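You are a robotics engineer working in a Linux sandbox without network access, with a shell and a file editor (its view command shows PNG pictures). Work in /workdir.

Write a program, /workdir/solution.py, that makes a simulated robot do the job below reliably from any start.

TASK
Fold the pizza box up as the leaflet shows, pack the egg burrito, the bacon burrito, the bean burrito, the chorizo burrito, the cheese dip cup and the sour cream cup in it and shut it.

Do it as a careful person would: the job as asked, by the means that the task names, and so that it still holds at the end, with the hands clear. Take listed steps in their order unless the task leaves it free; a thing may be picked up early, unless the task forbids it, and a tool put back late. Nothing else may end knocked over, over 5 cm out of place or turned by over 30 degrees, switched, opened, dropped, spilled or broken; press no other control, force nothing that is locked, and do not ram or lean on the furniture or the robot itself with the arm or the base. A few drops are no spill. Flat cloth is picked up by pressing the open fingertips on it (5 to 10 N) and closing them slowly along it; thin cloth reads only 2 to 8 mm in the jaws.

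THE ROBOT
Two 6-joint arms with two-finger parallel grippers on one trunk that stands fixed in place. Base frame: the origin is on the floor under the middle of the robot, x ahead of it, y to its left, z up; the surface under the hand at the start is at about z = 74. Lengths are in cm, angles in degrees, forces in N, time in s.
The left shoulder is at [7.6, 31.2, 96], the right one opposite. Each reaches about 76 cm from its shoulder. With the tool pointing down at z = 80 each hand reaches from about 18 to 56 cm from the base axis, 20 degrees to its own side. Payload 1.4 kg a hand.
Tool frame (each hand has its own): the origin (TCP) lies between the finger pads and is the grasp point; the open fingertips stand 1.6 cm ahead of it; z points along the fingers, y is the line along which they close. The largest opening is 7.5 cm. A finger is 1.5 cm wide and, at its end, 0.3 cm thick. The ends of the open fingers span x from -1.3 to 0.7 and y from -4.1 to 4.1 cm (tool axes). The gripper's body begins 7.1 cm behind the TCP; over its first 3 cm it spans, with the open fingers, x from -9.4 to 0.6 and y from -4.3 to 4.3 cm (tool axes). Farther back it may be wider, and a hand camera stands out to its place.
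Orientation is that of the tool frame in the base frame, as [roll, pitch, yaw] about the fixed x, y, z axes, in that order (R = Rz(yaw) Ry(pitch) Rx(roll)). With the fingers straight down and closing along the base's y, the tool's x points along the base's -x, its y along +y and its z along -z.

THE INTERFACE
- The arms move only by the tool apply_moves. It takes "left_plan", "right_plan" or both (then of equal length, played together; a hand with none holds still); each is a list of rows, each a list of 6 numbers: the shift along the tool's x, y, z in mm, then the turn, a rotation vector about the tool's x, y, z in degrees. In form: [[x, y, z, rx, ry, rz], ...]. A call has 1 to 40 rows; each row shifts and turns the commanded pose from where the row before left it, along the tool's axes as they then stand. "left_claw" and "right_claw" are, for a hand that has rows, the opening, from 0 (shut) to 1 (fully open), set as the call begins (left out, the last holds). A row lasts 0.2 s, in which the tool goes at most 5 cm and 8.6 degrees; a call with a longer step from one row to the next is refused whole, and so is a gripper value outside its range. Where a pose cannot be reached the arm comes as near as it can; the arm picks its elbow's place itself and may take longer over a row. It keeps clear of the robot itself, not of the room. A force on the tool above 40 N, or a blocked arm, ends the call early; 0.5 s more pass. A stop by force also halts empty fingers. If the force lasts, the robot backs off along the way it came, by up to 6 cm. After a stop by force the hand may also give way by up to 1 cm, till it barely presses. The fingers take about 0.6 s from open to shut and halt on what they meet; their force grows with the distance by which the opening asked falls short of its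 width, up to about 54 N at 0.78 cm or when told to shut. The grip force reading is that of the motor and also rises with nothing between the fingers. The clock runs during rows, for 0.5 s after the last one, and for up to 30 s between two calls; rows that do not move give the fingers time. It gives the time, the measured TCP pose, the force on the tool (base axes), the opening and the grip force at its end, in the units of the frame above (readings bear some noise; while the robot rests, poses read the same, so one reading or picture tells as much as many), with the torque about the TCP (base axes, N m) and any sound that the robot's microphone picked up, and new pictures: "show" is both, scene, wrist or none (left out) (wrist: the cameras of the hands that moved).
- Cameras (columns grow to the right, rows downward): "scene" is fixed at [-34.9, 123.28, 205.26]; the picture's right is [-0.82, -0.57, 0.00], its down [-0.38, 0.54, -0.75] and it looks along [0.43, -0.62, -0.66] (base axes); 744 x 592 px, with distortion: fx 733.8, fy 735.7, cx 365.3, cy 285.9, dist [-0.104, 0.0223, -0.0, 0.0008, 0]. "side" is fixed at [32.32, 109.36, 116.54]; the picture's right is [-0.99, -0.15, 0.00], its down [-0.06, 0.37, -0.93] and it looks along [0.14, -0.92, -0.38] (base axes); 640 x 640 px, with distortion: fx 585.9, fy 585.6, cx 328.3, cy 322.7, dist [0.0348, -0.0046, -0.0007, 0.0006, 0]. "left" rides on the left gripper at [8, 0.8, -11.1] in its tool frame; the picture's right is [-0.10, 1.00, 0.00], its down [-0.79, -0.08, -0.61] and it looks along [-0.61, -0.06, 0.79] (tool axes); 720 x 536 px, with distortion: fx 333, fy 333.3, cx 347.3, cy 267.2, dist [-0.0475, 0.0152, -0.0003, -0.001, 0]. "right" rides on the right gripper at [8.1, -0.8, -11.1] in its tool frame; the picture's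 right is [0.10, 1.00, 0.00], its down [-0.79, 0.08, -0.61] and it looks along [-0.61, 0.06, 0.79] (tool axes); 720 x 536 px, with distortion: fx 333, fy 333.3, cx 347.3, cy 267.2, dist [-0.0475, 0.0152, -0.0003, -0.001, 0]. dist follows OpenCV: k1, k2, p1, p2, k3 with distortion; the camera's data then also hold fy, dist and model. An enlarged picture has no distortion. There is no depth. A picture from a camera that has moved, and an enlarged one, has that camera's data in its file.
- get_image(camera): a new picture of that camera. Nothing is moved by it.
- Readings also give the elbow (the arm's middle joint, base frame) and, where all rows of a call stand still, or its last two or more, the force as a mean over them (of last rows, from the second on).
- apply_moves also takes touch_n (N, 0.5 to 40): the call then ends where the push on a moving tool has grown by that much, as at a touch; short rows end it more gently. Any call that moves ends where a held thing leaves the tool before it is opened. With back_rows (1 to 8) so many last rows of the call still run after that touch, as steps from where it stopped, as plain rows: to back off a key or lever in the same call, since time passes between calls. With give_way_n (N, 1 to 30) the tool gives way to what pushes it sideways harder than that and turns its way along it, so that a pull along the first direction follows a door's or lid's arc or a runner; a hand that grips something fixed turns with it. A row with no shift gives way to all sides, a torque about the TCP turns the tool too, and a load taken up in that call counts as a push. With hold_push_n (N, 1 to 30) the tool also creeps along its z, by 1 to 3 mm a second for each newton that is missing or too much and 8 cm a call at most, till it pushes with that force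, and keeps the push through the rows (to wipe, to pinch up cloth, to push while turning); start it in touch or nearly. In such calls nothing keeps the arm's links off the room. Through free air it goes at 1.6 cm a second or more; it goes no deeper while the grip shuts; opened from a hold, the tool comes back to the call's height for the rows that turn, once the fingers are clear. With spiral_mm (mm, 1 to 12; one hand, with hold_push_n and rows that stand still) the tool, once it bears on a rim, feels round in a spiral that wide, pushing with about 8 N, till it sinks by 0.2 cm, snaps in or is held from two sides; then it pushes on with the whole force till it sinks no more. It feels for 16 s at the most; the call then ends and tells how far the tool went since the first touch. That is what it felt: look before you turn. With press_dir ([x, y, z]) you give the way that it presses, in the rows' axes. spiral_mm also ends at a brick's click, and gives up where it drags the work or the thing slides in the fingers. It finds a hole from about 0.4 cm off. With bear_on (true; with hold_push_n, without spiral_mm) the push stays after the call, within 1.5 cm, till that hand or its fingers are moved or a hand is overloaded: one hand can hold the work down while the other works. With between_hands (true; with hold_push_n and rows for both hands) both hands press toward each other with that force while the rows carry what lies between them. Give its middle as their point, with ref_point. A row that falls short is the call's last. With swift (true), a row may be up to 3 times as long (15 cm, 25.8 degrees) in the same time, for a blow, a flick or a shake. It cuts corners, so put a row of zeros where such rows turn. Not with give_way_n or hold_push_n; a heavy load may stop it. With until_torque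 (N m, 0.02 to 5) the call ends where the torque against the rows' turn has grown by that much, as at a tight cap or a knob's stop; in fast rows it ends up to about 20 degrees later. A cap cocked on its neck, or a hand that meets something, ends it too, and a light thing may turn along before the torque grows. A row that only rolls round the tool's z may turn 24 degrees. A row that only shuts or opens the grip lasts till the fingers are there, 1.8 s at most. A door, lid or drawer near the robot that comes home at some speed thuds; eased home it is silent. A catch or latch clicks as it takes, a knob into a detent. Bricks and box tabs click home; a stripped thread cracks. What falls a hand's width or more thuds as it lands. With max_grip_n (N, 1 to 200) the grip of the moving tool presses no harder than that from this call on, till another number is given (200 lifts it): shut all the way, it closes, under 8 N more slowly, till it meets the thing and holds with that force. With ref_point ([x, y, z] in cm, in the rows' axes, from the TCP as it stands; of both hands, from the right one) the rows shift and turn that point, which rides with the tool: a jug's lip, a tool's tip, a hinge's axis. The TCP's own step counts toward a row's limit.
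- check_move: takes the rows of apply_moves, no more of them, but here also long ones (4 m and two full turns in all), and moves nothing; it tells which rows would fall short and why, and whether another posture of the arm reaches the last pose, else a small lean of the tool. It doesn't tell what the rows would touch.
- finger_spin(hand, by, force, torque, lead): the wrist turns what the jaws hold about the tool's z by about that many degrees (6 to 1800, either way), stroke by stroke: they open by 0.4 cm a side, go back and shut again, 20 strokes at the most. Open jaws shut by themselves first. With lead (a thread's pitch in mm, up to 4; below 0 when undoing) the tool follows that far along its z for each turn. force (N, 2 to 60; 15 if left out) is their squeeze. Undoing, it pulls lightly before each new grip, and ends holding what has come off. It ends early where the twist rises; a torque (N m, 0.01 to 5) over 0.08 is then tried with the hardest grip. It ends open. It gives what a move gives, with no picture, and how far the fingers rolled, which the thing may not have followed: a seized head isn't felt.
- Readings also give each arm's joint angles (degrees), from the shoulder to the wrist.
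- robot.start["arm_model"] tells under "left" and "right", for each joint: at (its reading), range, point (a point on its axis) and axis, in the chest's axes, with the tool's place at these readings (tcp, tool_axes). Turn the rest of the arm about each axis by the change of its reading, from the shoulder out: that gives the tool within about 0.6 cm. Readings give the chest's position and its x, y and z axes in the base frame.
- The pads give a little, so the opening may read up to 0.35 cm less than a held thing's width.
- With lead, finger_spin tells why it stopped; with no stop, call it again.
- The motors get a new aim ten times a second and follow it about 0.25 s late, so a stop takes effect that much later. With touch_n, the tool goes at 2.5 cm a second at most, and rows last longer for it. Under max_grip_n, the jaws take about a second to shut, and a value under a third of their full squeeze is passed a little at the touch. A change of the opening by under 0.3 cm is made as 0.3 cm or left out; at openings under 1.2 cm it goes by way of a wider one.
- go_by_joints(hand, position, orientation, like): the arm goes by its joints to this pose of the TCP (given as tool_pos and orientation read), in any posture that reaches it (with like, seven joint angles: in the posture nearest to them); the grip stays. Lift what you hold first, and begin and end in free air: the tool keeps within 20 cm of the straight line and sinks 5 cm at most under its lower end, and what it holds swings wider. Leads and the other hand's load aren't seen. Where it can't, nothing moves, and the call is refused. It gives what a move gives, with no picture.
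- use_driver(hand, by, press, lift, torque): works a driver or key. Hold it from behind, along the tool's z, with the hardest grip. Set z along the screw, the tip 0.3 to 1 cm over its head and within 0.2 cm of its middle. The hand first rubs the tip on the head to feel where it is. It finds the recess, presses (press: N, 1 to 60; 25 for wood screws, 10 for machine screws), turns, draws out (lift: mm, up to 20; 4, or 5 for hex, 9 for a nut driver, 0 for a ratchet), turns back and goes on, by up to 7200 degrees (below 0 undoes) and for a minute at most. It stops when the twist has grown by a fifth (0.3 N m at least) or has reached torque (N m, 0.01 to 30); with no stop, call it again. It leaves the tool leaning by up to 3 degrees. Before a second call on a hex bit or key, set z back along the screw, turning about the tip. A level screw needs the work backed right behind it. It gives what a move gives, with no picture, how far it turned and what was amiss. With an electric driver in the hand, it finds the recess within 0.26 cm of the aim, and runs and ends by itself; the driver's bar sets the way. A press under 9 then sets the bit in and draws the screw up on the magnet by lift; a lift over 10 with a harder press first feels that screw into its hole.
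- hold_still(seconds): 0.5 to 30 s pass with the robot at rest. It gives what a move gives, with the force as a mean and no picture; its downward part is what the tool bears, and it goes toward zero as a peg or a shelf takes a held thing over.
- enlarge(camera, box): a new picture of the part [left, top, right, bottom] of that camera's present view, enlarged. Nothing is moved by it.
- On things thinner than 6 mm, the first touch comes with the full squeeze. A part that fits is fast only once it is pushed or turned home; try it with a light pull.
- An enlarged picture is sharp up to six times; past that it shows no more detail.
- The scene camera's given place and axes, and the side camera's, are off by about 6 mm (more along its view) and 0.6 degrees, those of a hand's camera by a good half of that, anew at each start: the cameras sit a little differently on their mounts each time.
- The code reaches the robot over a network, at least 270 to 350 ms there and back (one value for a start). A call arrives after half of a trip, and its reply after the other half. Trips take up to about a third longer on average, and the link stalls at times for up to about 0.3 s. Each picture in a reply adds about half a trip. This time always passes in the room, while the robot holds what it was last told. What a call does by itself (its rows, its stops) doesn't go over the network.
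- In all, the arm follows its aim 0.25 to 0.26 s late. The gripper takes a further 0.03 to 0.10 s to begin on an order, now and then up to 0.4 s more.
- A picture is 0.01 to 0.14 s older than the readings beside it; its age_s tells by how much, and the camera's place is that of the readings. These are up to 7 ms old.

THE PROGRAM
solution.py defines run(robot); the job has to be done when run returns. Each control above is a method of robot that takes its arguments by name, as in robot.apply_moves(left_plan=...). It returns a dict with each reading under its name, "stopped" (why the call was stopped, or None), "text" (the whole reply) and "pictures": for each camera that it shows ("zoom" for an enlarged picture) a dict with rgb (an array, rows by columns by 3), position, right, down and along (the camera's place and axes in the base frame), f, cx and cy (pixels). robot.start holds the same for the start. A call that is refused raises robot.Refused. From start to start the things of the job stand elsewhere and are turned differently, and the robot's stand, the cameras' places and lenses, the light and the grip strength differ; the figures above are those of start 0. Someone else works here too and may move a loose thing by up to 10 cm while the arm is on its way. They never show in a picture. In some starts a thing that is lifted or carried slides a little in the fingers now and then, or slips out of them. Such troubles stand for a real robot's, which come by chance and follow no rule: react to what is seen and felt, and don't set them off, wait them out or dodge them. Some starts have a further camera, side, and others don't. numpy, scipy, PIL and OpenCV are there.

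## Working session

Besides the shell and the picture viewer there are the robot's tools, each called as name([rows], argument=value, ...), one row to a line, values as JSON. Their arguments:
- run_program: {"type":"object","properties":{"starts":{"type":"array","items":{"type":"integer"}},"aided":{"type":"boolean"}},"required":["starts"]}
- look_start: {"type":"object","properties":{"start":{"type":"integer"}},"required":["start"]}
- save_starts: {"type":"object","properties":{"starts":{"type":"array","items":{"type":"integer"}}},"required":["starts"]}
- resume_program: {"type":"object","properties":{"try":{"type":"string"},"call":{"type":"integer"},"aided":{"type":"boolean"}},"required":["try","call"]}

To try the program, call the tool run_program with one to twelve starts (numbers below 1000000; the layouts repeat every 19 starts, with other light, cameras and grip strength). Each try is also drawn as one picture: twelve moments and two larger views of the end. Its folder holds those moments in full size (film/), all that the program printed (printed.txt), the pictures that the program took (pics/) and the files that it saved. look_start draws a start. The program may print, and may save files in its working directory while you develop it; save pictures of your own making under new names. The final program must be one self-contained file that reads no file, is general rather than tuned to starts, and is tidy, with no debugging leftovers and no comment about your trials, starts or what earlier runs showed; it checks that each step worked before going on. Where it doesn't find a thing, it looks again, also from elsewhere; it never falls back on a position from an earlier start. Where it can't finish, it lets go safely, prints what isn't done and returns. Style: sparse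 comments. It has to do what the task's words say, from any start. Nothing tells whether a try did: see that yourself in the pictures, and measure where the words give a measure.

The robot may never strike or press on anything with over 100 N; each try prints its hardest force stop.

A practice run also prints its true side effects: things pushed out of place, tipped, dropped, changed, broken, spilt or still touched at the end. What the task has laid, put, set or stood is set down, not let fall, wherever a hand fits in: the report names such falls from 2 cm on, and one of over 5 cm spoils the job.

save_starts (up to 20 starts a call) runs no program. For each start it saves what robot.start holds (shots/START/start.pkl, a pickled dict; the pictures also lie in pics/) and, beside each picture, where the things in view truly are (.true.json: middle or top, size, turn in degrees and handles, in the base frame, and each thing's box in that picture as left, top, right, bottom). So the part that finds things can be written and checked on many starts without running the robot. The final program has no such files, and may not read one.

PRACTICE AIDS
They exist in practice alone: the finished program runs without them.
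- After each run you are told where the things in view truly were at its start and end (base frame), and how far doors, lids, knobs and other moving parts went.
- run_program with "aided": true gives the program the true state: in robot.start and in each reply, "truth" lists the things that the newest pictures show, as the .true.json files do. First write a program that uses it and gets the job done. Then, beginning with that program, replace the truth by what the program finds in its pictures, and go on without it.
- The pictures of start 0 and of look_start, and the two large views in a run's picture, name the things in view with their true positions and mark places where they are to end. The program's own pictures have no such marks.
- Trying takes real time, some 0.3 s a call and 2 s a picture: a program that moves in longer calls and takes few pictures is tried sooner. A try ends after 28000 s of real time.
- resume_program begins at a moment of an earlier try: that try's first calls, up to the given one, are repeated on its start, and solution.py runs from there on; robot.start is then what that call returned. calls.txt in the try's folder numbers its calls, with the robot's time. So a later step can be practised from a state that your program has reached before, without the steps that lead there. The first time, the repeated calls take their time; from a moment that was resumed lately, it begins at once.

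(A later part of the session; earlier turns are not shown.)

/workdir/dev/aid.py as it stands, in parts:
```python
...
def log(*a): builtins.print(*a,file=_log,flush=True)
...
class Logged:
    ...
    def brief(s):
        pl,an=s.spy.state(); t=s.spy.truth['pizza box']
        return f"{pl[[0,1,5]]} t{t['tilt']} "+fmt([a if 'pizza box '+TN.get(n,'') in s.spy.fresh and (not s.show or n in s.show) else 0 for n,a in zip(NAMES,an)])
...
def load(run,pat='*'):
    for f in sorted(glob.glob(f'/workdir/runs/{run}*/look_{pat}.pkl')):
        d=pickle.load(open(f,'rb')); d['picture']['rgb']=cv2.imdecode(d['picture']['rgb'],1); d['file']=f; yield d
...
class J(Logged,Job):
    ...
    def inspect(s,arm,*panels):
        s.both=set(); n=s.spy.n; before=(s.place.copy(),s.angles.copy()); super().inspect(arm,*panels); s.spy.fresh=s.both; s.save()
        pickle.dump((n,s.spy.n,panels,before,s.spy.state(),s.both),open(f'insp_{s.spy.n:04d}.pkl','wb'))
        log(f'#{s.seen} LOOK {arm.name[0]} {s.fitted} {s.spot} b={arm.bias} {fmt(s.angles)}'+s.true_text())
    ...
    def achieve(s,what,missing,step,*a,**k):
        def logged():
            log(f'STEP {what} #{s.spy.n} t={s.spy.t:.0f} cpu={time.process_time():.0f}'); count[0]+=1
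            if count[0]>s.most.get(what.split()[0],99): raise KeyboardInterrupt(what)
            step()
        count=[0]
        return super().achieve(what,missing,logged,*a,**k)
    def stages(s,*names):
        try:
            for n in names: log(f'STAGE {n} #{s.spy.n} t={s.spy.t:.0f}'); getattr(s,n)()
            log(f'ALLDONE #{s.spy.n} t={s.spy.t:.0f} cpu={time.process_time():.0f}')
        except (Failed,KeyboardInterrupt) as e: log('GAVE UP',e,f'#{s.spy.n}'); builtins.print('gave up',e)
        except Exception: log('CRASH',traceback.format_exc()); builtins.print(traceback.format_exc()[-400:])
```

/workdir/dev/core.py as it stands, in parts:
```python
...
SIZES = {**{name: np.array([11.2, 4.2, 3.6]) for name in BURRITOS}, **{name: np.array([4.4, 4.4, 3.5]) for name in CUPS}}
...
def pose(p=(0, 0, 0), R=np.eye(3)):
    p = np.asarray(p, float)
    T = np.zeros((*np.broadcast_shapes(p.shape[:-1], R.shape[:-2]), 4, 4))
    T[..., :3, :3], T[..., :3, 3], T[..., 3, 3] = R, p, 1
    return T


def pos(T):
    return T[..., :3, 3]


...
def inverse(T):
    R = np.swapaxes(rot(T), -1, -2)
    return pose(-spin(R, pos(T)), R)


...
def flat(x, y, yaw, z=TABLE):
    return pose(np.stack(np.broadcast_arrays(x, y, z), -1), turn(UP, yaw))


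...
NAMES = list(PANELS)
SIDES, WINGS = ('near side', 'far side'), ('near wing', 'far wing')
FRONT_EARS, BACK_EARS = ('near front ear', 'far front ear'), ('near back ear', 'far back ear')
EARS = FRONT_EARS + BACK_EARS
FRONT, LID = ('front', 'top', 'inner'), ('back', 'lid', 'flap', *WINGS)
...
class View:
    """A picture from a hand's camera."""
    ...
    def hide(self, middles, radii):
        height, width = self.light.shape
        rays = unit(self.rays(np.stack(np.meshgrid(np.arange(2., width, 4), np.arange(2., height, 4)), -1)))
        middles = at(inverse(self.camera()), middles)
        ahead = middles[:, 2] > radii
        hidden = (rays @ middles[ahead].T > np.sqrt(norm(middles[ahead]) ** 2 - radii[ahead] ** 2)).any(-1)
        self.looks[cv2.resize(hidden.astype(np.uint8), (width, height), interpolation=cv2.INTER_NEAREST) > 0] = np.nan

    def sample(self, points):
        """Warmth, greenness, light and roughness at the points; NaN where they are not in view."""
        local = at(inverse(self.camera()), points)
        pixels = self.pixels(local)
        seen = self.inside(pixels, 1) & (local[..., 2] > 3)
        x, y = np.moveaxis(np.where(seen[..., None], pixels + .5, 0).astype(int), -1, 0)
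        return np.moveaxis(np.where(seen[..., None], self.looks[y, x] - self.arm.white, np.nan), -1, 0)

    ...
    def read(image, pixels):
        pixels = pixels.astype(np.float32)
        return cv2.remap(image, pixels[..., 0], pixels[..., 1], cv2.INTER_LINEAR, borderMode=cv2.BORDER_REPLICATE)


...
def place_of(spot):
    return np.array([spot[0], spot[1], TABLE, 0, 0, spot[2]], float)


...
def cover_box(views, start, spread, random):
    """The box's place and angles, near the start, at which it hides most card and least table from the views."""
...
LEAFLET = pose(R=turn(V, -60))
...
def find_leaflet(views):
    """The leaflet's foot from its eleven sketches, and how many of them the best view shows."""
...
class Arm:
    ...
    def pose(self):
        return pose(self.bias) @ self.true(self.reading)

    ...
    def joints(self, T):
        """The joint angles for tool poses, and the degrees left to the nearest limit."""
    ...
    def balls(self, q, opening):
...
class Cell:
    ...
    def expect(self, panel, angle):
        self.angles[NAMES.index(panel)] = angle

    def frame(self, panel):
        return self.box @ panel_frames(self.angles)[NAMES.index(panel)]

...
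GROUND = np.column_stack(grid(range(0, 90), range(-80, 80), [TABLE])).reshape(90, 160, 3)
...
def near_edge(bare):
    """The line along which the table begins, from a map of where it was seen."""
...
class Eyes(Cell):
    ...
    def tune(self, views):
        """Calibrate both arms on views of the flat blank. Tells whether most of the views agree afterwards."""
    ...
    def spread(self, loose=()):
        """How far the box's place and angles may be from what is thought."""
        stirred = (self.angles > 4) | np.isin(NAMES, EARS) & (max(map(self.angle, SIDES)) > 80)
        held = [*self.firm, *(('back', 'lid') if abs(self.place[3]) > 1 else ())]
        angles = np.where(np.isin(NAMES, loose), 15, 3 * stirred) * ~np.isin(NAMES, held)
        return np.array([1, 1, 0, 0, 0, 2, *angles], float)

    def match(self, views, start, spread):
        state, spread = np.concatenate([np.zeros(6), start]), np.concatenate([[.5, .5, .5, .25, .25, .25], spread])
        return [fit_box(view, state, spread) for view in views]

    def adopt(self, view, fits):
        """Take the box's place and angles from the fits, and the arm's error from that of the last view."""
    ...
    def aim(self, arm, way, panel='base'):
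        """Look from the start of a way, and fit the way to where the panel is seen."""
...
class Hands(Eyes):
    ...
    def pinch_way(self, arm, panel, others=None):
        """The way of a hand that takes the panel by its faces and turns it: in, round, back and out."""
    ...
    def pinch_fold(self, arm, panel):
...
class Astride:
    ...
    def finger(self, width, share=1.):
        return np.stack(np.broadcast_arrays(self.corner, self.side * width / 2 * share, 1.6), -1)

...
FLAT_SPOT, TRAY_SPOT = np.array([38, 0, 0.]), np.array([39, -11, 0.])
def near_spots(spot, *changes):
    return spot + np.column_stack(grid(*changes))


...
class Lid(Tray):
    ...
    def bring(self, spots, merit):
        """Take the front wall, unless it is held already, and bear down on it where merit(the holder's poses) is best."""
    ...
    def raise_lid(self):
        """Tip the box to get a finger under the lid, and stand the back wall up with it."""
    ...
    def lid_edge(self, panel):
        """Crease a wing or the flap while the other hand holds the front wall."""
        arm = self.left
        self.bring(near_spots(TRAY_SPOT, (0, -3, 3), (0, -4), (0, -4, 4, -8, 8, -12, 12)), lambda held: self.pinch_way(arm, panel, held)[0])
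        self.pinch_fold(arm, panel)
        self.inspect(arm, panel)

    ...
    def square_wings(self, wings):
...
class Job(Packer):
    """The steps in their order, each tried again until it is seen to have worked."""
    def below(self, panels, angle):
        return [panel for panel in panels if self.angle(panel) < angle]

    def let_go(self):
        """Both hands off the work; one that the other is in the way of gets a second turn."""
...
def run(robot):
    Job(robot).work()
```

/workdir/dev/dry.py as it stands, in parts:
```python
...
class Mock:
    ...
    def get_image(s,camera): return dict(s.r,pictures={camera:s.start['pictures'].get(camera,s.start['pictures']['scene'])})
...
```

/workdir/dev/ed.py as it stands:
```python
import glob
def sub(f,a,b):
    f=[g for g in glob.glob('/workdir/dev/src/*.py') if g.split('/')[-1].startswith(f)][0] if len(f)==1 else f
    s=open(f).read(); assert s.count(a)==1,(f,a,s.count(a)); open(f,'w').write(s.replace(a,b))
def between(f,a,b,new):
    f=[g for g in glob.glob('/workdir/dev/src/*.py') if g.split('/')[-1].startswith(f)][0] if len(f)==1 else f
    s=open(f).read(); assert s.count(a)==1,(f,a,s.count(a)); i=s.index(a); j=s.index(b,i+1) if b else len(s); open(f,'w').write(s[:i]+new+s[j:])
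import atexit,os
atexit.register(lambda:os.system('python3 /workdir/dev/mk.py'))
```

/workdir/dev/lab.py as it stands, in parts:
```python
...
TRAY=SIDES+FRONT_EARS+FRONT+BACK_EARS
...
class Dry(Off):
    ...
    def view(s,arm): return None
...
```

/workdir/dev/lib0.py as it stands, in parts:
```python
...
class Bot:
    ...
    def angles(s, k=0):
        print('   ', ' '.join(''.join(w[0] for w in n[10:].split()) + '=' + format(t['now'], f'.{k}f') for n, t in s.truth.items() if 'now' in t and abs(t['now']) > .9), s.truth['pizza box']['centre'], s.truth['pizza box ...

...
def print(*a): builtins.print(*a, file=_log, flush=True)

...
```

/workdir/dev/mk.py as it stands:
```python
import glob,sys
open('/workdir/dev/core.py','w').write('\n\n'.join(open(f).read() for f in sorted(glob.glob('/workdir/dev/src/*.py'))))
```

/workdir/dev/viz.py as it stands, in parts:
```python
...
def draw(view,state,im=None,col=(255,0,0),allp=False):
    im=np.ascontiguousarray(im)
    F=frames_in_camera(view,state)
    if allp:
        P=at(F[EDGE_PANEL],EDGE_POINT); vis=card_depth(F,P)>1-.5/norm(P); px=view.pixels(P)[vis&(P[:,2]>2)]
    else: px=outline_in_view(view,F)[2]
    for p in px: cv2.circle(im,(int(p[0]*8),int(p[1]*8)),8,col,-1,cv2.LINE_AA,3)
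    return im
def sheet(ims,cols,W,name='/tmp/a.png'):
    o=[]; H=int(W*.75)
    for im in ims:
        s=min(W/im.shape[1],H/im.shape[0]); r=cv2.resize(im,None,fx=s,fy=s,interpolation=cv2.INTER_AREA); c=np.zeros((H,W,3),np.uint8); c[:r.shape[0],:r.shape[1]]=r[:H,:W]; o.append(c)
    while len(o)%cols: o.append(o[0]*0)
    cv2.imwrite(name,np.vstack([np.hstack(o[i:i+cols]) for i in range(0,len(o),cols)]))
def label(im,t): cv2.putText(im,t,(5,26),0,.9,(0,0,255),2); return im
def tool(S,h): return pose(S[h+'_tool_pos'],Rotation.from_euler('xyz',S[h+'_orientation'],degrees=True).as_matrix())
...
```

```bash
cd /workdir; cat > dev/replay.py <<'EOF'
"""views of an unaided run, rebuilt from its pictures"""
import sys,glob,json,pickle,os; sys.path.insert(0,'/workdir/dev')
from lab import *
from viz import draw,sheet,label,tool
def fmt(angles,least=1.5): return ' '.join(f'{n}={a:.0f}' for n,a in zip(NAMES,angles) if abs(a)>least)
class Replay(Off):
    def __init__(s,run):
        super().__init__((40,0,0)); s.dir=f'/workdir/runs/{run}/pics/'
        S=pickle.load(open(f'/workdir/shots/{run.split("start")[1]}/start.pkl','rb')); s.given={}
        for a in s.arms:
            s.given[a.name]=inverse(tool(S,a.name))@s.cam(S['pictures'][a.name])
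        s.files={int(os.path.basename(f).split('_')[0]):os.path.basename(f)[:-4] for f in glob.glob(s.dir+'*.png') if '000_' not in f}
    @staticmethod
    def cam(p): return pose(p['position'],Rotation.from_matrix(np.column_stack([p['right'],p['down'],p['along']])).as_matrix())
    def get(s,n,opening=7.5):
        name=s.files[n]; arm=getattr(s,name.split('_')[1]); p=json.load(open(s.dir+name+'.json')); bgr=cv2.imread(s.dir+name+'.png'); p['rgb']=bgr[...,::-1]
        arm.reading=arm.aim=s.cam(p)@inverse(s.given[arm.name]); arm.opening=opening
        v=View(p,arm); v.bgr=bgr; arm.mount=v.mount
        v.hide(*arm.balls(arm.joints(arm.pose)[0],opening)); return v
    def setup(s,first=8,more=8):
        ns=sorted(s.files); views=[s.get(n) for n in ns[:first]]
        for arm in s.arms:
            table=np.hstack([view.sample(GROUND[28:72,28:140].reshape(-1,3)) for view in views if view.arm is arm]); table=table[:2,table[2]>-.45]
            arm.white[:2]+=np.median(table[:,table[0]<np.percentile(table[0],10)+.15],1)
        s.place=cover_box(views,np.concatenate([place_of((40,0,0)),s.angles]),np.concatenate([[4,5,0,0,0,10],s.angles*0]),s.random)[:6]
        s.tune(views); views+=[s.get(n) for n in ns[first:first+more]]; ok=s.tune(views); print('tune',ok,s.spot,[a.offsets for a in s.arms])
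EOF
cat > /tmp/r1.py <<'EOF'
import sys; sys.path.insert(0,'/workdir/dev')
from replay import *
s=Replay('085_start1014'); s.setup()
for n in TRAY: s.expect(n,90)
s.firm=SIDES+FRONT_EARS+FRONT
s.place=place_of((39,-11,0)); ims=[]
def fit(ns,tilt):
    views=[s.get(n) for n in ns]
    sp=s.spread(('back','lid',*WINGS)); sp[:2]=3; sp[5]=6
    if tilt: sp[2:5]=(1.5,8,3)
    start=cover_box(views,np.concatenate([s.place,s.angles]),sp,s.random)
    for _ in range(3):
        fits=s.match(views,start,np.minimum(sp,8)); s.adopt(views[-1],fits); start=np.concatenate([s.place,s.angles])
    print(ns,'tilt' if tilt else 'flat',[(int(f.agree),int(f.disagree)) for f in fits],s.place,fmt(s.angles*np.isin(NAMES,LID+BACK_EARS)))
    for v,f,n in zip(views,fits,ns): ims.append(label(draw(v,f.state,v.bgr.copy()),f'{n} {tilt}'))
for ns in ((474,476),(484,486),(489,491),(502,504),(507,509),(520,522),(525,527),(531,533)):
    a=s.angles.copy()
    for tilt in (0,1):
        s.place=place_of(s.spot); s.angles=a.copy(); fit(ns,tilt)
sheet(ims[4:16],4,480)
EOF
python3 /tmp/r1.py
```

```text
tune True [47.07 -9.76 27.97] [array([-1.61,  0.28, -1.08,  0.81, -1.12, -4.15]), array([ 0.26, -0.59,  0.26, -2.75, -1.06,  2.08])]
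(474, 476) flat [(221, 2), (301, 3)] [ 38.88 -10.9   74.     0.     0.     0.12] far back ear=89 near back ear=90 lid=2 near wing=4
(474, 476) tilt [(216, 3), (302, 1)] [ 38.72 -11.06  74.46  -0.83   0.7   -0.14] far back ear=89 near back ear=89 lid=2 near wing=4
(484, 486) flat [(341, 5), (272, 4)] [ 38.98 -11.26  74.     0.     0.    -0.19] far back ear=89 near back ear=91 back=21
(484, 486) tilt [(340, 4), (272, 1)] [ 38.8  -11.33  74.34  -0.03   0.74  -0.29] far back ear=89 near back ear=90 back=21
(489, 491) flat [(235, 3), (342, 7)] [ 38.88 -14.71  74.     0.     0.   -11.51] far back ear=92 near back ear=90 back=20
(489, 491) tilt [(238, 3), (335, 17)] [ 38.75 -14.76  74.49  -0.52   0.4  -11.71] far back ear=93 near back ear=90 back=20
(502, 504) flat [(256, 8), (305, 12)] [ 39.01 -14.66  74.     0.     0.   -12.2 ] far back ear=94 near back ear=90 back=19 near wing=52
(502, 504) tilt [(260, 6), (300, 16)] [ 38.83 -14.71  74.3   -0.11   0.63 -12.17] far back ear=105 near back ear=94 back=19 far wing=2 near wing=52
(507, 509) flat [(362, 4), (270, 4)] [ 39.07 -11.33  74.     0.     0.     2.87] far back ear=104 near back ear=95 back=18 near wing=52
(507, 509) tilt [(363, 3), (270, 1)] [ 38.93 -11.43  74.36  -0.16   0.62   2.76] far back ear=105 near back ear=95 back=18 near wing=50
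(520, 522) flat [(307, 2), (261, 9)] [ 38.68 -11.61  74.     0.     0.     5.3 ] far back ear=104 near back ear=94 back=3 far wing=21 near wing=47
(520, 522) tilt [(307, 2), (261, 10)] [ 38.69 -11.8   74.34  -0.65  -0.09   5.25] far back ear=106 near back ear=94 back=4 far wing=22 near wing=49
(525, 527) flat [(184, 3), (247, 1)] [ 38.46 -14.67  74.     0.     0.   -11.91] far back ear=105 near back ear=94 far wing=45 near wing=49
(525, 527) tilt [(184, 1), (246, 1)] [ 38.42 -14.92  74.51  -1.01  -0.03 -11.92] far back ear=105 near back ear=93 back=2 far wing=45 near wing=49
(531, 533) flat [(184, 3), (250, 1)] [ 38.72 -14.99  74.     0.     0.   -12.29] far back ear=105 near back ear=92 far wing=47 near wing=50
(531, 533) tilt [(183, 1), (250, 1)] [ 38.68 -15.25  74.5   -1.    -0.05 -12.29] far back ear=105 near back ear=92 back=2 far wing=46 near wing=49
```

```bash
cd /workdir; cat > /tmp/r2.py <<'EOF'
import sys; sys.path.insert(0,'/workdir/dev')
from replay import *
s=Replay('085_start1014'); s.setup()
for n in TRAY: s.expect(n,90)
s.firm=SIDES+FRONT_EARS+FRONT
s.place=place_of((39,-11,2)); s.expect('back',19); s.expect('near wing',52); ims=[]
def insp(ns,panels):
    views=[s.get(n) for n in ns]
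    sp=s.spread(panels)
    start=cover_box(views,np.concatenate([s.place,s.angles]),sp,s.random)
    for _ in range(2):
        fits=s.match(views,start,np.minimum(sp,8)); s.adopt(views[-1],fits); start=np.concatenate([s.place,s.angles])
    print(ns,[(int(f.agree),int(f.disagree)) for f in fits],s.place,fmt(s.angles*np.isin(NAMES,LID+BACK_EARS)),s.left.bias)
    for v,f,n in zip(views,fits,ns): ims.append(label(draw(v,f.state,v.bgr.copy()),f'{n}'))
insp((507,509),('back',))
v=s.get(511,6.3); st=np.concatenate([np.zeros(6),s.place,s.angles]); ims.append(label(draw(v,st,v.bgr.copy()),'511 before'))
print('tool',pos(v.tool),zx(v.tool)); before=s.frame('lid'); way=s.pinch_way(s.left,'far wing',[])[1]; print('plan',pos(way),zx(way[0]))
s.view=lambda arm:v
fits=s.match([v],st[6:],s.spread()); print([(f.agree,f.disagree) for f in fits])
try: moved=s.aim(s.left,way,'lid'); print('moved',pos(moved)-pos(way))
except Failed as e: print(e)
print(s.place,fmt(s.angles*np.isin(NAMES,LID+BACK_EARS)),s.left.bias)
ims.append(label(draw(v,fits[0].state,v.bgr.copy()),'511 after'))
insp((520,522),('far wing',))
sheet(ims,2,720)
EOF
python3 /tmp/r2.py; sed -n 470,500p runs/085_start1014/calls.txt | tr '\n' ';'
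```

```text
tune True [47.07 -9.76 27.97] [array([-1.61,  0.28, -1.08,  0.81, -1.12, -4.15]), array([ 0.26, -0.59,  0.26, -2.75, -1.06,  2.08])]
(507, 509) [(362, 3), (270, 4)] [ 39.04 -11.36  74.     0.     0.     2.87] far back ear=90 near back ear=90 back=17 near wing=52 [-0.01  0.01 -0.32]
tool [49.92 26.48 84.38] z=[0.01, -0.81, -0.59] x=[-0.7, 0.41, -0.58]
plan [[49.63 26.49 84.17]
 [49.67 22.44 81.23]
 [48.52 21.75 83.33]
 [48.09 21.66 83.53]
 [47.63 21.6  83.66]
 [47.15 21.56 83.71]
 [46.67 21.55 83.67]
 [46.2  21.56 83.56]
 [48.52 21.75 83.33]
 [48.19 25.78 86.27]] z=[0.01, -0.81, -0.59] x=[-0.7, 0.41, -0.58]
[(np.int64(354), np.int64(79))]
moved [[ 0.4  -1.02 -0.43]
 [ 0.35 -1.07 -0.36]
 [ 0.34 -1.02 -0.35]
 [ 0.34 -1.02 -0.35]
 [ 0.34 -1.01 -0.35]
 [ 0.34 -1.   -0.35]
 [ 0.34 -1.   -0.35]
 [ 0.34 -0.99 -0.35]
 [ 0.34 -1.02 -0.35]
 [ 0.39 -0.97 -0.42]]
[ 39.03 -12.42  74.     0.     0.     2.23] far back ear=90 near back ear=90 back=16 near wing=52 [ 0.    0.07 -0.06]
(520, 522) [(307, 2), (260, 10)] [ 38.64 -11.68  74.     0.     0.     5.25] far back ear=90 near back ear=91 back=2 far wing=21 near wing=51 [-0.   -0.01 -0.24]
470 1242.9 s get_image;471 1276.5 s apply_moves;472 1279.2 s apply_moves;473 1279.5 s get_image;474 1282.9 s apply_moves;475 1283.2 s get_image;476 1315.5 s apply_moves;477 1318.7 s apply_moves;478 1319.0 s get_image;479 1322.4 s apply_moves;480 1322.7 s get_image;481 1326.5 s apply_moves;482 1332.1 s apply_moves;483 1332.5 s get_image;484 1334.5 s apply_moves;485 1337.5 s apply_moves;486 1339.3 s apply_moves;487 1340.9 s apply_moves;488 1342.4 s apply_moves;489 1344.0 s apply_moves;490 1345.2 s apply_moves;491 1346.7 s apply_moves;492 1348.5 s apply_moves;493 1350.1 s apply_moves;494 1351.2 s go_by_joints;495 1355.2 s apply_moves;496 1356.3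 s go_by_joints;497 1359.6 s apply_moves;498 1365.6 s apply_moves;499 1365.9 s get_image;500 1369.4 s apply_moves;
```

View /tmp/a.png

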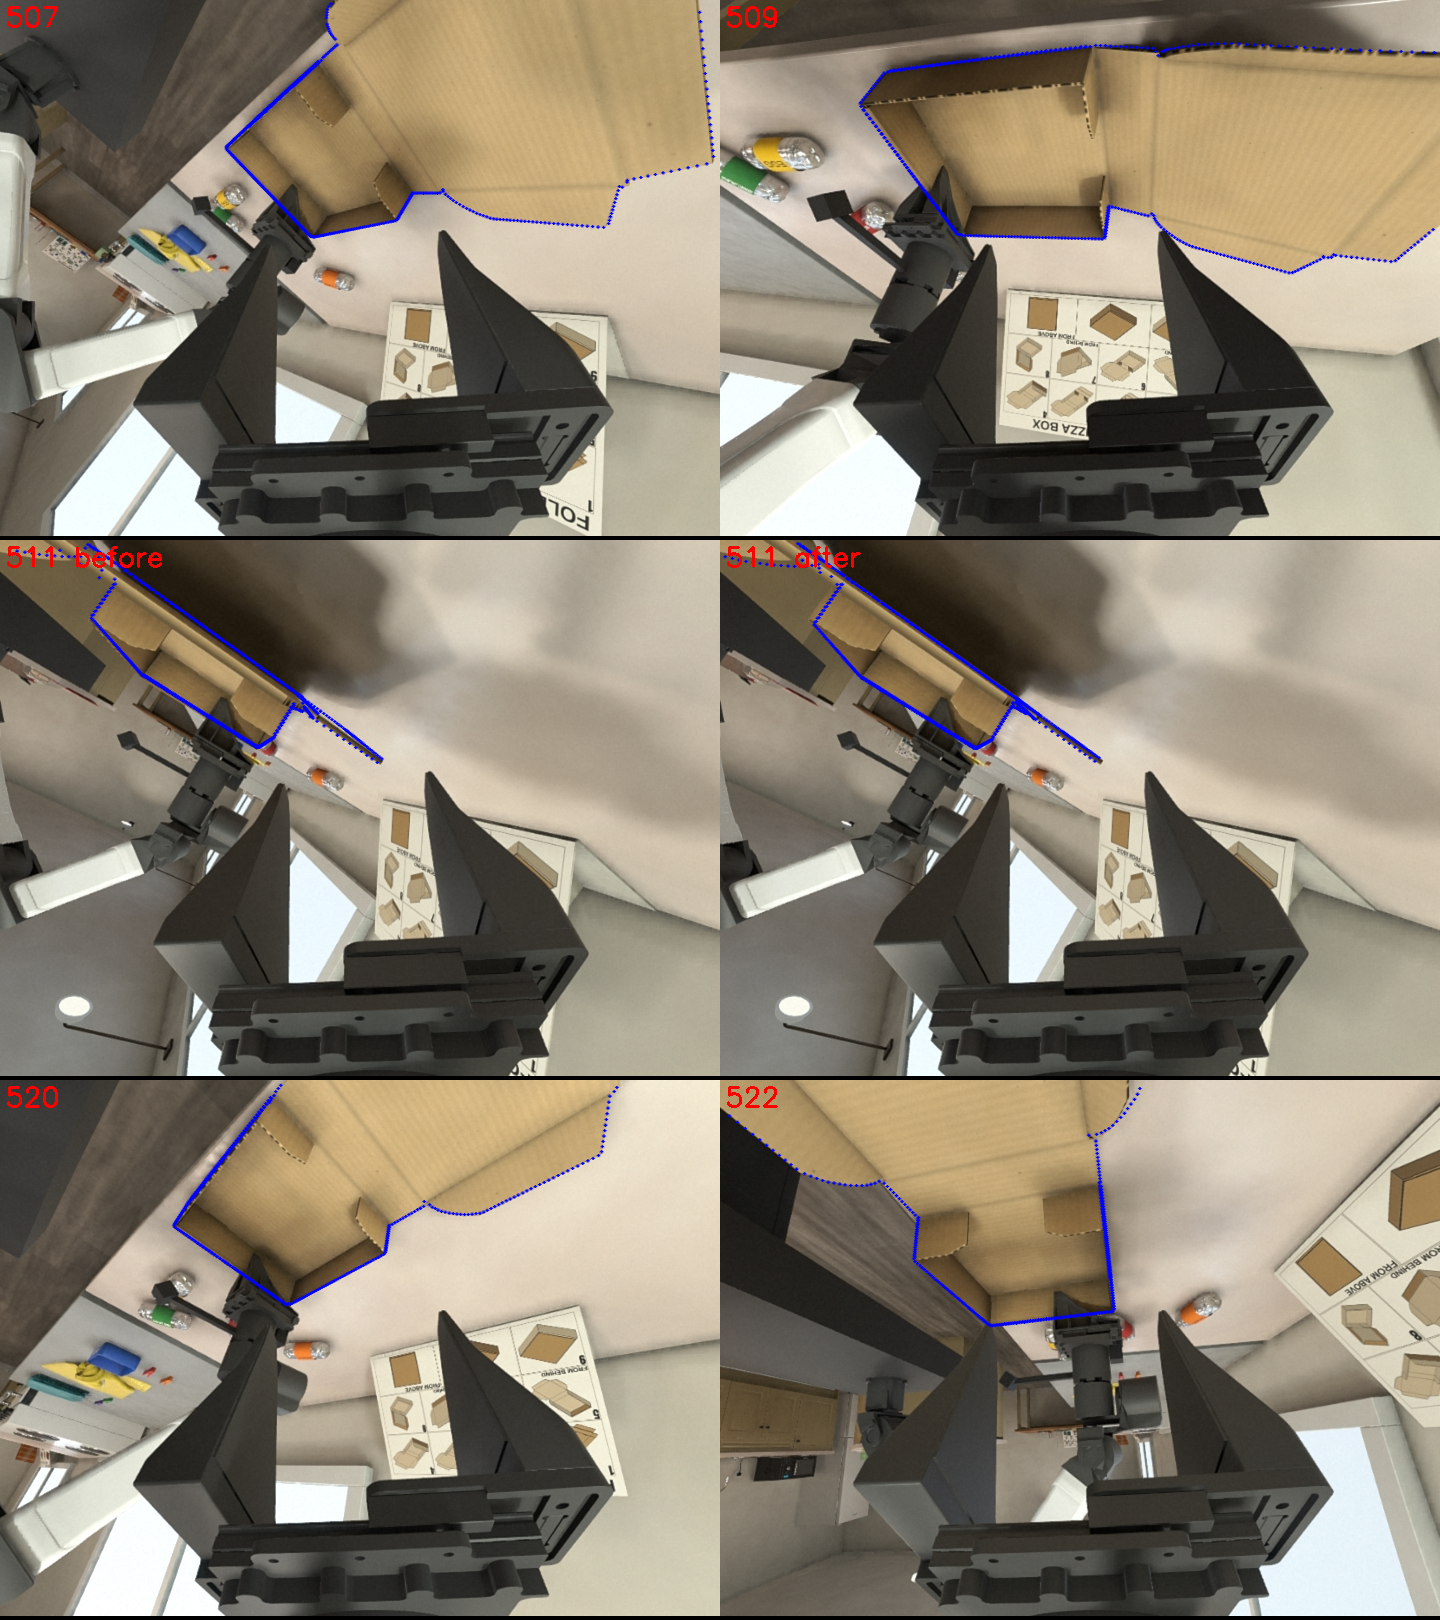

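```bash
cd /workdir; cp solution.py dev/final_085.py; cat > /tmp/r3.py <<'EOF'
import sys; sys.path.insert(0,'/workdir/dev')
from replay import *
s=Replay('085_start1014'); s.setup()
ns=sorted(s.files); views=[s.get(n) for n in ns[:16]]
leaflet=flat(*find_leaflet(views)[0])@LEAFLET@pose(U*15.5),np.array([15.5,21.3,.3]); print(pos(leaflet[0]))
pickle.dump(dict(arms={a.name:dict(offsets=a.offsets,shift=a.shift,white=a.white,mount=a.mount) for a in s.arms},leaflet=leaflet),open('/workdir/dev/st1014.pkl','wb'))
EOF
python3 /tmp/r3.py; cat > solution.py <<'EOF'
import sys; sys.path.insert(0,'/workdir/dev')
from aid import *
class K(J):
    def take_over(s,arm):
        if arm.name=='left' or hasattr(s,'fh'): Job.take_over(s,arm)
        else: arm.aim=arm.sent=arm.reading
def run(robot):
    s=K(robot); S=pickle.load(open('/workdir/dev/st1014.pkl','rb'))
    for a in s.arms: a.__dict__.update(S['arms'][a.name])
    s.leaflet=S['leaflet']; s.edge=(0,15); s.place=place_of((39.04,-11.36,2.87))
    for n in SIDES+EARS+FRONT: s.expect(n,90)
    s.firm=SIDES+FRONT_EARS+FRONT; s.expect('back',17); s.expect('near wing',52)
    s.peek=('pinch_fold','set_grip','travel'); s.peek_cam='scene'; s.show=(*LID,*BACK_EARS,*SIDES,'top')
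    s.robot.get_image(camera='scene'); log('START',s.brief())
    try:
        s.pinch_fold(s.left,'far wing'); s.inspect(s.left,'far wing')
    except Failed as e: log(e)
EOF
```

```text
tune True [47.07 -9.76 27.97] [array([-1.61,  0.28, -1.08,  0.81, -1.12, -4.15]), array([ 0.26, -0.59,  0.26, -2.75, -1.06,  2.08])]
[84.7  -2.42 87.42]
```

resume_program(try="085_start1014", call=458, aided=true)

```text
start 1014: the program ran to its end; ended at 1256 s after 23 calls; force stops 1, the hardest at 40 N; side effects: order box front is still touched; order box inner is still touched; picture: runs/087_start1014/film.png
truly, at the start (base frame, cm): pizza box middle [46.0, -10.6, 74.1], turned 27.0 degrees; egg burrito middle [34.8, -34.3, 75.8], turned -34.0 degrees; pizza box inside top [45.9, -10.4, 74.3], turned 27.0 degrees; bacon burrito middle [50.4, -41.5, 75.8], turned 116.0 degrees; bean burrito middle [68.3, -18.6, 75.8], turned -134.0 degrees; chorizo burrito middle [65.5, -35.8, 75.8], turned -112.0 degrees; cheese dip cup middle [50.6, 44.7, 75.7], turned -56.0 degrees; sour cream cup middle [58.8, 45.1, 75.7], turned 38.0 degrees; pizza box lid flap middle [28.3, 23.9, 74.1], turned to 0.0 degrees (shut 90.0, open 0.0); pizza box left front ear middle [40.6, -28.2, 74.1], turned to -0.0 degrees (shut 90.0, open 0.0); pizza box right lid wing middle [44.4, 18.6, 74.1], turned to 0.0 degrees (shut 90.0, open 0.0); pizza box lid middle [34.0, 12.9, 74.1], turned to 0.0 degrees (shut 90.0, open 0.0); pizza box inner wall middle [54.9, -28.0, 74.1], turned to -0.0 degrees (shut 90.0, open 0.0); pizza box left lid wing middle [23.2, 7.8, 74.1], turned to 0.0 degrees (shut 90.0, open 0.0)
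truly, at the end (base frame, cm): pizza box middle [37.5, -12.2, 74.1], turned 4.0 degrees; egg burrito middle [36.4, -44.6, 75.8], turned -90.0 degrees; pizza box inside top [37.4, -12.1, 74.3], turned 4.0 degrees; bacon burrito middle [50.4, -41.5, 75.8], turned 116.0 degrees; bean burrito middle [40.2, -56.5, 75.8], turned -147.0 degrees; chorizo burrito middle [65.5, -35.8, 75.8], turned -112.0 degrees; cheese dip cup middle [44.1, 50.5, 75.7], turned -56.0 degrees; sour cream cup middle [34.0, 50.9, 75.7], turned 39.0 degrees; pizza box inner wall middle [38.1, -22.2, 77.0], turned to 96.8 degrees (shut 90.0, open 0.0); pizza box front wall middle [38.2, -22.9, 76.9], turned to 90.3 degrees (shut 90.0, open 0.0); pizza box wall top middle [38.1, -22.5, 79.7], turned to 83.7 degrees (shut 90.0, open 0.0); pizza box right front ear middle [45.4, -22.1, 77.0], turned to 89.8 degrees (shut 90.0, open 0.0); pizza box left front ear middle [30.9, -23.0, 76.9], turned to 89.8 degrees (shut 90.0, open 0.0); pizza box right side middle [47.6, -11.6, 76.9], turned to 89.0 degrees (shut 90.0, open 0.0); pizza box left side middle [27.3, -12.9, 76.9], turned to 89.3 degrees (shut 90.0, open 0.0); pizza box right lid wing middle [46.7, 15.0, 76.9], turned to 52.2 degrees (shut 90.0, open 0.0)
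truly, parts that move: pizza box lid flap turns from 90 (shut) to 0 (open) degrees: 0 at the start, 0 to 2.5 on the way, 1.1 at the end; pizza box left front ear turns from 90 (shut) to 0 (open) degrees: -0 at the start, -29.8 to 148.1 on the way, 89.8 at the end; pizza box right lid wing turns from 90 (shut) to 0 (open) degrees: 0 at the start, 0 to 101.9 on the way, 52.2 at the end; pizza box lid turns from 90 (shut) to 0 (open) degrees: 0 at the start, -4.6 to 12 on the way, 8.8 at the end; pizza box inner wall turns from 90 (shut) to 0 (open) degrees: -0 at the start, -0.1 to 123.7 on the way, 96.8 at the end; pizza box left lid wing turns from 90 (shut) to 0 (open) degrees: 0 at the start, 0 to 102.4 on the way, 51.3 at the end; pizza box back wall turns from 90 (shut) to 0 (open) degrees: -0 at the start, -1.4 to 1.7 on the way, 0 at the end; pizza box right back ear turns from 90 (shut) to 0 (open) degrees: 0 at the start, -16.8 to 167.3 on the way, 90.9 at the end
```

```bash
cd /workdir; cp dev/final_085.py solution.py; cat runs/087_start1014/log.txt | cut -c1-260; dev/m 087 0:999 4 400
```

```text
resumed without state
START [ 37.8 -11.8   2. ] t0 fs=89 ns=89 top=84 nw=51
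   choose pinch_way l 1.6 z=[0.01, -0.81, -0.59] x=[-0.7, 0.41, -0.58]
#4 travel:860 [[ 37.8 -11.8   2. ] t0 fs=89 top=84]<pinch_fold:1302 l tip=[12.6 35.8  9.5] F=[-0.1 -0.  -0.1] w=6.29 g=0
#5 AIM l [(361, 69)] [ 39.  -12.6   2. ] b=[ 0.   0.1 -0.1] fs=90 ns=90 ffe=90 fbe=90 nfe=90 nbe=90 front=90 top=90 inner=90 back=16 nw=52 | TRUE [ 37.8 -11.8   2. ] t0 fs=89 ffe=90 nfe=90 front=90 top=84 inner=97
#7 pinch_fold:1304 [[ 37.8 -11.8   2. ] t0 fs=89 top=84]<run:16 l tip=[12.4 32.1  5.9] F=[-0.1 -0.2  0.2] w=6.29 g=0
#9 pinch_fold:1305 [[ 37.7 -12.    2. ] t0 fs=89 top=84 fw=42]<run:16 l tip=[11.7 31.9  6.3] F=[ 0.9 -1.  -2.6] w=0.70 g=40
#11 pinch_fold:1314 [[ 37.4 -12.2   4. ] t0 top=84 lid=9 fw=102]<run:16 l tip=[ 7.2 31.4  7.9] F=[ 5.1 -4.2 -3. ] w=0.49 g=43
#13 pinch_fold:1315 [[ 37.5 -12.3   4. ] t0 fs=89 top=84 fw=56]<run:16 l tip=[ 9.9 31.2  8.6] F=[ 3.1 -1.1 -1.9] w=0.44 g=40
#15 set_grip:751 [[ 37.5 -12.2   4. ] t0 fs=89 ns=89 top=84 fw=52]<pinch_fold:1316 l tip=[11.1 31.3  8.4] F=[ 0.5 -0.2 -0.7] w=2.52 g=0
#17 pinch_fold:1317 [[ 37.5 -12.2   4. ] t0 fs=89 ns=89 top=84 fw=52]<run:16 l tip=[11.  35.4 10.7] F=[-0.4  0.1  0.2] w=2.52 g=0
#19 travel:860 [[ 37.5 -12.2   4. ] t0 fs=89 ns=89 fbe=91 top=84]<overlook:1075 l tip=[-5.4 23.5 30.8] F=[ 0.  -0.5 -1.7] w=7.49 g=0
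#22 travel:860 [[ 37.5 -12.2   4. ] t0 fs=89 ns=89 top=84 fw=52]<overlook:1075 l tip=[ 6.4 26.  20.8] F=[-0.2  0.6  0.9] w=7.49 g=0
#23 LOOK l [(309, 2), (277, 2)] [ 38.7 -11.6   5.3] b=[ 0.  -0.  -0.2] fs=90 ns=90 ffe=90 fbe=89 nfe=90 nbe=90 front=90 top=90 inner=90 back=4 fw=51 nw=52 | TRUE [ 37.5 -12.2   4. ] t0 fs=89 ns=89 ffe=90 fbe=91 nfe=90 front=90 top=84 inner=97 fw=52
/workdir/runs/087_start1014 12
```

View /tmp/a.png

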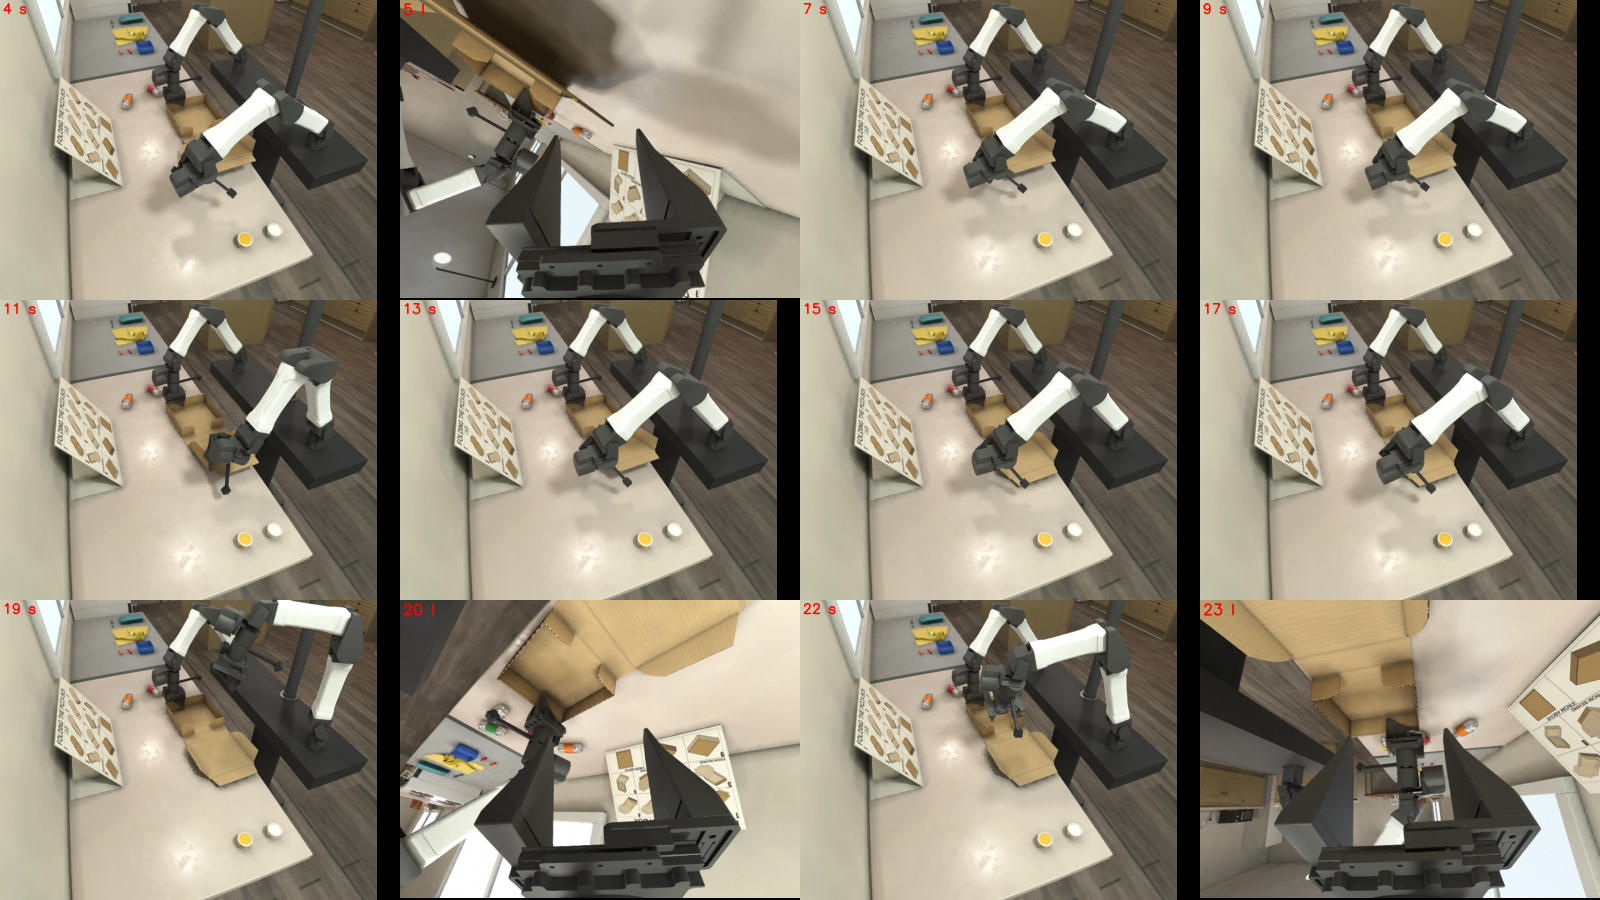

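```bash
cd /workdir; python3 - <<'EOF'
import glob,re
for f in sorted(glob.glob('runs/08[2-4]_*/log.txt')):
    L=open(f).read().split('\n'); last=None; out=[]
    for l in L:
        if ' LOOK ' in l:
            m=l.split('|')[0]; b=re.search(r' back=(-?\d+)',m); d=re.search(r' lid=(-?\d+)',m); last=(int(b.group(1)) if b else 0)+(int(d.group(1)) if d else 0)
        if l.startswith('STEP') and any(k in l for k in('wing','flap','back wall','packing the egg','shutting')): out.append(f"{l.split(' #')[0][5:].replace('folding the ','').replace('raising the back wall','RAISE').replace('squaring the wings','sq').replace('packing the egg burrito','pack').replace('shutting the box','shut')}:{last}")
    print(f.split('/')[1],' '.join(out))
EOF
```

```text
082_start15 
083_start19 RAISE:0 near wing:22 far wing:14 flap:11 sq:9 sq:6 RAISE:2 pack:22 shut:22
083_start22 RAISE:0 near wing:20 far wing:12 flap:2 sq:2 sq:2 RAISE:2 pack:21 shut:21
083_start26 RAISE:0 near wing:21 far wing:14 flap:10 sq:10 RAISE:5 pack:21 shut:21
083_start28 
083_start30 RAISE:0 near wing:21 far wing:16 flap:14 sq:14 sq:7 RAISE:6 pack:21 shut:21
083_start31 RAISE:0 near wing:21 far wing:13 flap:9 sq:6 sq:2 RAISE:2 pack:21 shut:21
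083_start32 RAISE:0 near wing:20 far wing:13 flap:7 sq:5 sq:2 sq:2 RAISE:2 pack:20 shut:20
083_start33 RAISE:0 near wing:21 far wing:15 flap:10 sq:9 RAISE:2 pack:21 shut:21
083_start34 RAISE:0 near wing:22 far wing:14 flap:7 sq:6 RAISE:2 pack:22 shut:22
083_start35 
083_start36 RAISE:0 near wing:21 far wing:15 flap:10 sq:9 RAISE:2 pack:22 shut:21
083_start37 RAISE:0 near wing:11 far wing:7 flap:7 sq:8 sq:2 RAISE:2 RAISE:6 RAISE:5 RAISE:5
084_start20 RAISE:0 near wing:21 near wing:20 far wing:16 flap:16 sq:14 sq:8 RAISE:6 pack:21 shut:21
084_start21 RAISE:0 near wing:21 far wing:16 far wing:16 far wing:16 flap:11 sq:10 RAISE:5 pack:21 shut:21
084_start23 RAISE:0 near wing:21 far wing:16 flap:4 sq:4 RAISE:2 pack:21 shut:21
084_start24 RAISE:0 near wing:21 far wing:13 flap:9 sq:8 sq:2 RAISE:2 pack:21 shut:21
084_start25 
084_start27 RAISE:0 near wing:21 far wing:14 flap:9 sq:8 RAISE:4 pack:21 shut:21
084_start28 RAISE:0 near wing:21 far wing:17 flap:8 sq:7 RAISE:2 pack:22 pack:22 shut:22
084_start29 RAISE:0 near wing:21 far wing:17 far wing:17 flap:4 sq:2 sq:2 RAISE:2 pack:21 shut:21
084_start35 RAISE:0 near wing:21 far wing:16 flap:7 sq:6 sq:2 RAISE:2 pack:21 shut:20
084_start37 RAISE:0 near wing:24 far wing:17 flap:10 sq:8 sq:2 sq:2 RAISE:2 pack:24 shut:24
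084_start38 RAISE:0 near wing:22 far wing:15 flap:6 sq:4 RAISE:2 pack:22 shut:22
084_start52 RAISE:0 near wing:22 far wing:18 flap:8 sq:8 RAISE:2 pack:22 pack:23 shut:23
```

```bash
cd /workdir; dev/py - <<'EOF'
from ed import *
sub('8','''        """Crease a wing or the flap while the other hand holds the front wall."""
        arm = self.left
''','''        """Crease a wing or the flap while the other hand holds the front wall. A lid that has sunk leaves no room for a finger."""
        arm = self.left
        if self.slope < (12 if self.misses else 6):
            self.raise_lid()
''')
EOF
cat >> /tmp/r3.py <<'EOF'
warmth,_,light,_=np.stack([v.sample(GROUND) for v in views],1)
bare=np.where(np.isfinite(light),np.where((light>-.55)&(warmth>-.09),1,-1),0).sum(0)>0
S=pickle.load(open('/workdir/dev/st1014.pkl','rb')); S.update(bare=bare,edge=near_edge(bare)); print(S['edge']); pickle.dump(S,open('/workdir/dev/st1014.pkl','wb'))
EOF
python3 /tmp/r3.py; cat > solution.py <<'EOF'
import sys; sys.path.insert(0,'/workdir/dev')
from aid import *
class K(J):
    def take_over(s,arm):
        if arm.name=='left' or hasattr(s,'fh'): Job.take_over(s,arm)
        else: arm.aim=arm.sent=arm.reading
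    def first(s):
        s.pinch_fold(s.left,'far wing'); s.inspect(s.left,'far wing')
    def rest(s):
        self=s
        for panel in (*WINGS, 'flap'):
            self.achieve(f'folding the {panel}', lambda: self.below([panel], 30), lambda: self.lid_edge(panel), [panel])
        self.bring(near_spots(TRAY_SPOT, (0, -2, 2), (0, -3, 3), (0, 6, -6)), lambda held: 0)
        self.let_go()
        self.achieve('squaring the wings', lambda: self.below(WINGS, 82), lambda: self.square_wings(self.below(WINGS, 82)), WINGS, 6, False)
        self.achieve('raising the back wall', lambda: self.slope < 9, self.raise_lid, ['back'])
        self.let_go()
def run(robot):
    s=K(robot); S=pickle.load(open('/workdir/dev/st1014.pkl','rb'))
    for a in s.arms: a.__dict__.update(S['arms'][a.name])
    s.leaflet=S['leaflet']; s.edge=S['edge']; s.bare=S['bare']; s.place=place_of((39.04,-11.36,2.87))
    for n in SIDES+EARS+FRONT: s.expect(n,90)
    s.firm=SIDES+FRONT_EARS+FRONT; s.expect('back',17); s.expect('near wing',52)
    s.items={n:np.array(p)+[1.1,.6,0] for n,p in zip(SIZES,[(36.4,-44.6,-90),(50.4,-41.5,116),(40.2,-56.5,-147),(65.5,-35.8,-112),(44.1,50.5,0),(34,50.9,0)])}
    s.peek=('shut',); s.peek_cam='scene'; s.show=(*LID,*BACK_EARS,*SIDES,'top')
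    s.stages('first','rest','fill','close')
EOF
```

```text
tune True [47.07 -9.76 27.97] [array([-1.61,  0.28, -1.08,  0.81, -1.12, -4.15]), array([ 0.26, -0.59,  0.26, -2.75, -1.06,  2.08])]
[84.7  -2.42 87.42]
[-0.01 26.  ]
```

resume_program(try="085_start1014", call=458, aided=true)

```text
start 1014: the program ran to its end; ended at 2627 s after 526 calls; force stops 0; side effects: none; picture: runs/088_start1014/film.png
truly, at the start (base frame, cm): pizza box middle [46.0, -10.6, 74.1], turned 27.0 degrees; egg burrito middle [34.8, -34.3, 75.8], turned -34.0 degrees; pizza box inside top [45.9, -10.4, 74.3], turned 27.0 degrees; bacon burrito middle [50.4, -41.5, 75.8], turned 116.0 degrees; bean burrito middle [68.3, -18.6, 75.8], turned -134.0 degrees; chorizo burrito middle [65.5, -35.8, 75.8], turned -112.0 degrees; cheese dip cup middle [50.6, 44.7, 75.7], turned -56.0 degrees; sour cream cup middle [58.8, 45.1, 75.7], turned 38.0 degrees; pizza box lid flap middle [28.3, 23.9, 74.1], turned to 0.0 degrees (shut 90.0, open 0.0); pizza box left front ear middle [40.6, -28.2, 74.1], turned to -0.0 degrees (shut 90.0, open 0.0); pizza box right lid wing middle [44.4, 18.6, 74.1], turned to 0.0 degrees (shut 90.0, open 0.0); pizza box lid middle [34.0, 12.9, 74.1], turned to 0.0 degrees (shut 90.0, open 0.0); pizza box inner wall middle [54.9, -28.0, 74.1], turned to -0.0 degrees (shut 90.0, open 0.0); pizza box left lid wing middle [23.2, 7.8, 74.1], turned to 0.0 degrees (shut 90.0, open 0.0)
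truly, at the end (base frame, cm): pizza box middle [38.5, -9.1, 74.1], turned -2.0 degrees; egg burrito middle [35.3, -3.7, 76.1], turned -3.0 degrees; pizza box inside top [38.5, -8.9, 74.3], turned -2.0 degrees; bacon burrito middle [35.3, -8.7, 76.1], turned 178.0 degrees; bean burrito middle [34.9, -13.6, 76.1], turned -1.0 degrees; chorizo burrito middle [35.0, -18.1, 81.7], turned 179.0 degrees; cheese dip cup middle [44.1, -6.6, 76.0], turned 30.0 degrees; sour cream cup middle [43.3, -12.6, 76.0], turned 37.0 degrees; pizza box wall top middle [38.0, -22.8, 78.9], turned to 55.3 degrees (shut 90.0, open 0.0); pizza box left front ear middle [30.9, -19.3, 76.9], turned to 87.7 degrees (shut 90.0, open 0.0); pizza box inner wall middle [38.1, -20.0, 79.5], turned to 64.3 degrees (shut 90.0, open 0.0); pizza box front wall middle [38.0, -21.4, 76.4], turned to 54.0 degrees (shut 90.0, open 0.0); pizza box right front ear middle [45.3, -19.5, 76.9], turned to 93.5 degrees (shut 90.0, open 0.0); pizza box left side middle [28.3, -8.7, 76.9], turned to 90.3 degrees (shut 90.0, open 0.0); pizza box left lid wing middle [29.1, 2.4, 88.6], turned to 88.9 degrees (shut 90.0, open 0.0); pizza box right side middle [48.6, -9.4, 76.9], turned to 89.6 degrees (shut 90.0, open 0.0)
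truly, parts that move: pizza box lid flap turns from 90 (shut) to 0 (open) degrees: 0 at the start, 0 to 114.9 on the way, 45.9 at the end; pizza box left front ear turns from 90 (shut) to 0 (open) degrees: -0 at the start, -0 to 90 on the way, 87.7 at the end; pizza box right lid wing turns from 90 (shut) to 0 (open) degrees: 0 at the start, 0 to 102.7 on the way, 20.9 at the end; pizza box lid turns from 90 (shut) to 0 (open) degrees: 0 at the start, -2.6 to 77.9 on the way, 46 at the end; pizza box inner wall turns from 90 (shut) to 0 (open) degrees: -0 at the start, -0 to 110.8 on the way, 64.3 at the end; pizza box left lid wing turns from 90 (shut) to 0 (open) degrees: 0 at the start, 0 to 154.6 on the way, 88.9 at the end; pizza box front wall turns from 90 (shut) to 0 (open) degrees: 90.1 at the start, 50.3 to 90.4 on the way, 54 at the end; pizza box wall top turns from 90 (shut) to 0 (open) degrees: 83.7 at the start, 47.1 to 83.7 on the way, 55.3 at the end
squaring the wings: the fingers missed the wall
raising the back wall: the left hand could not reach its aim
```

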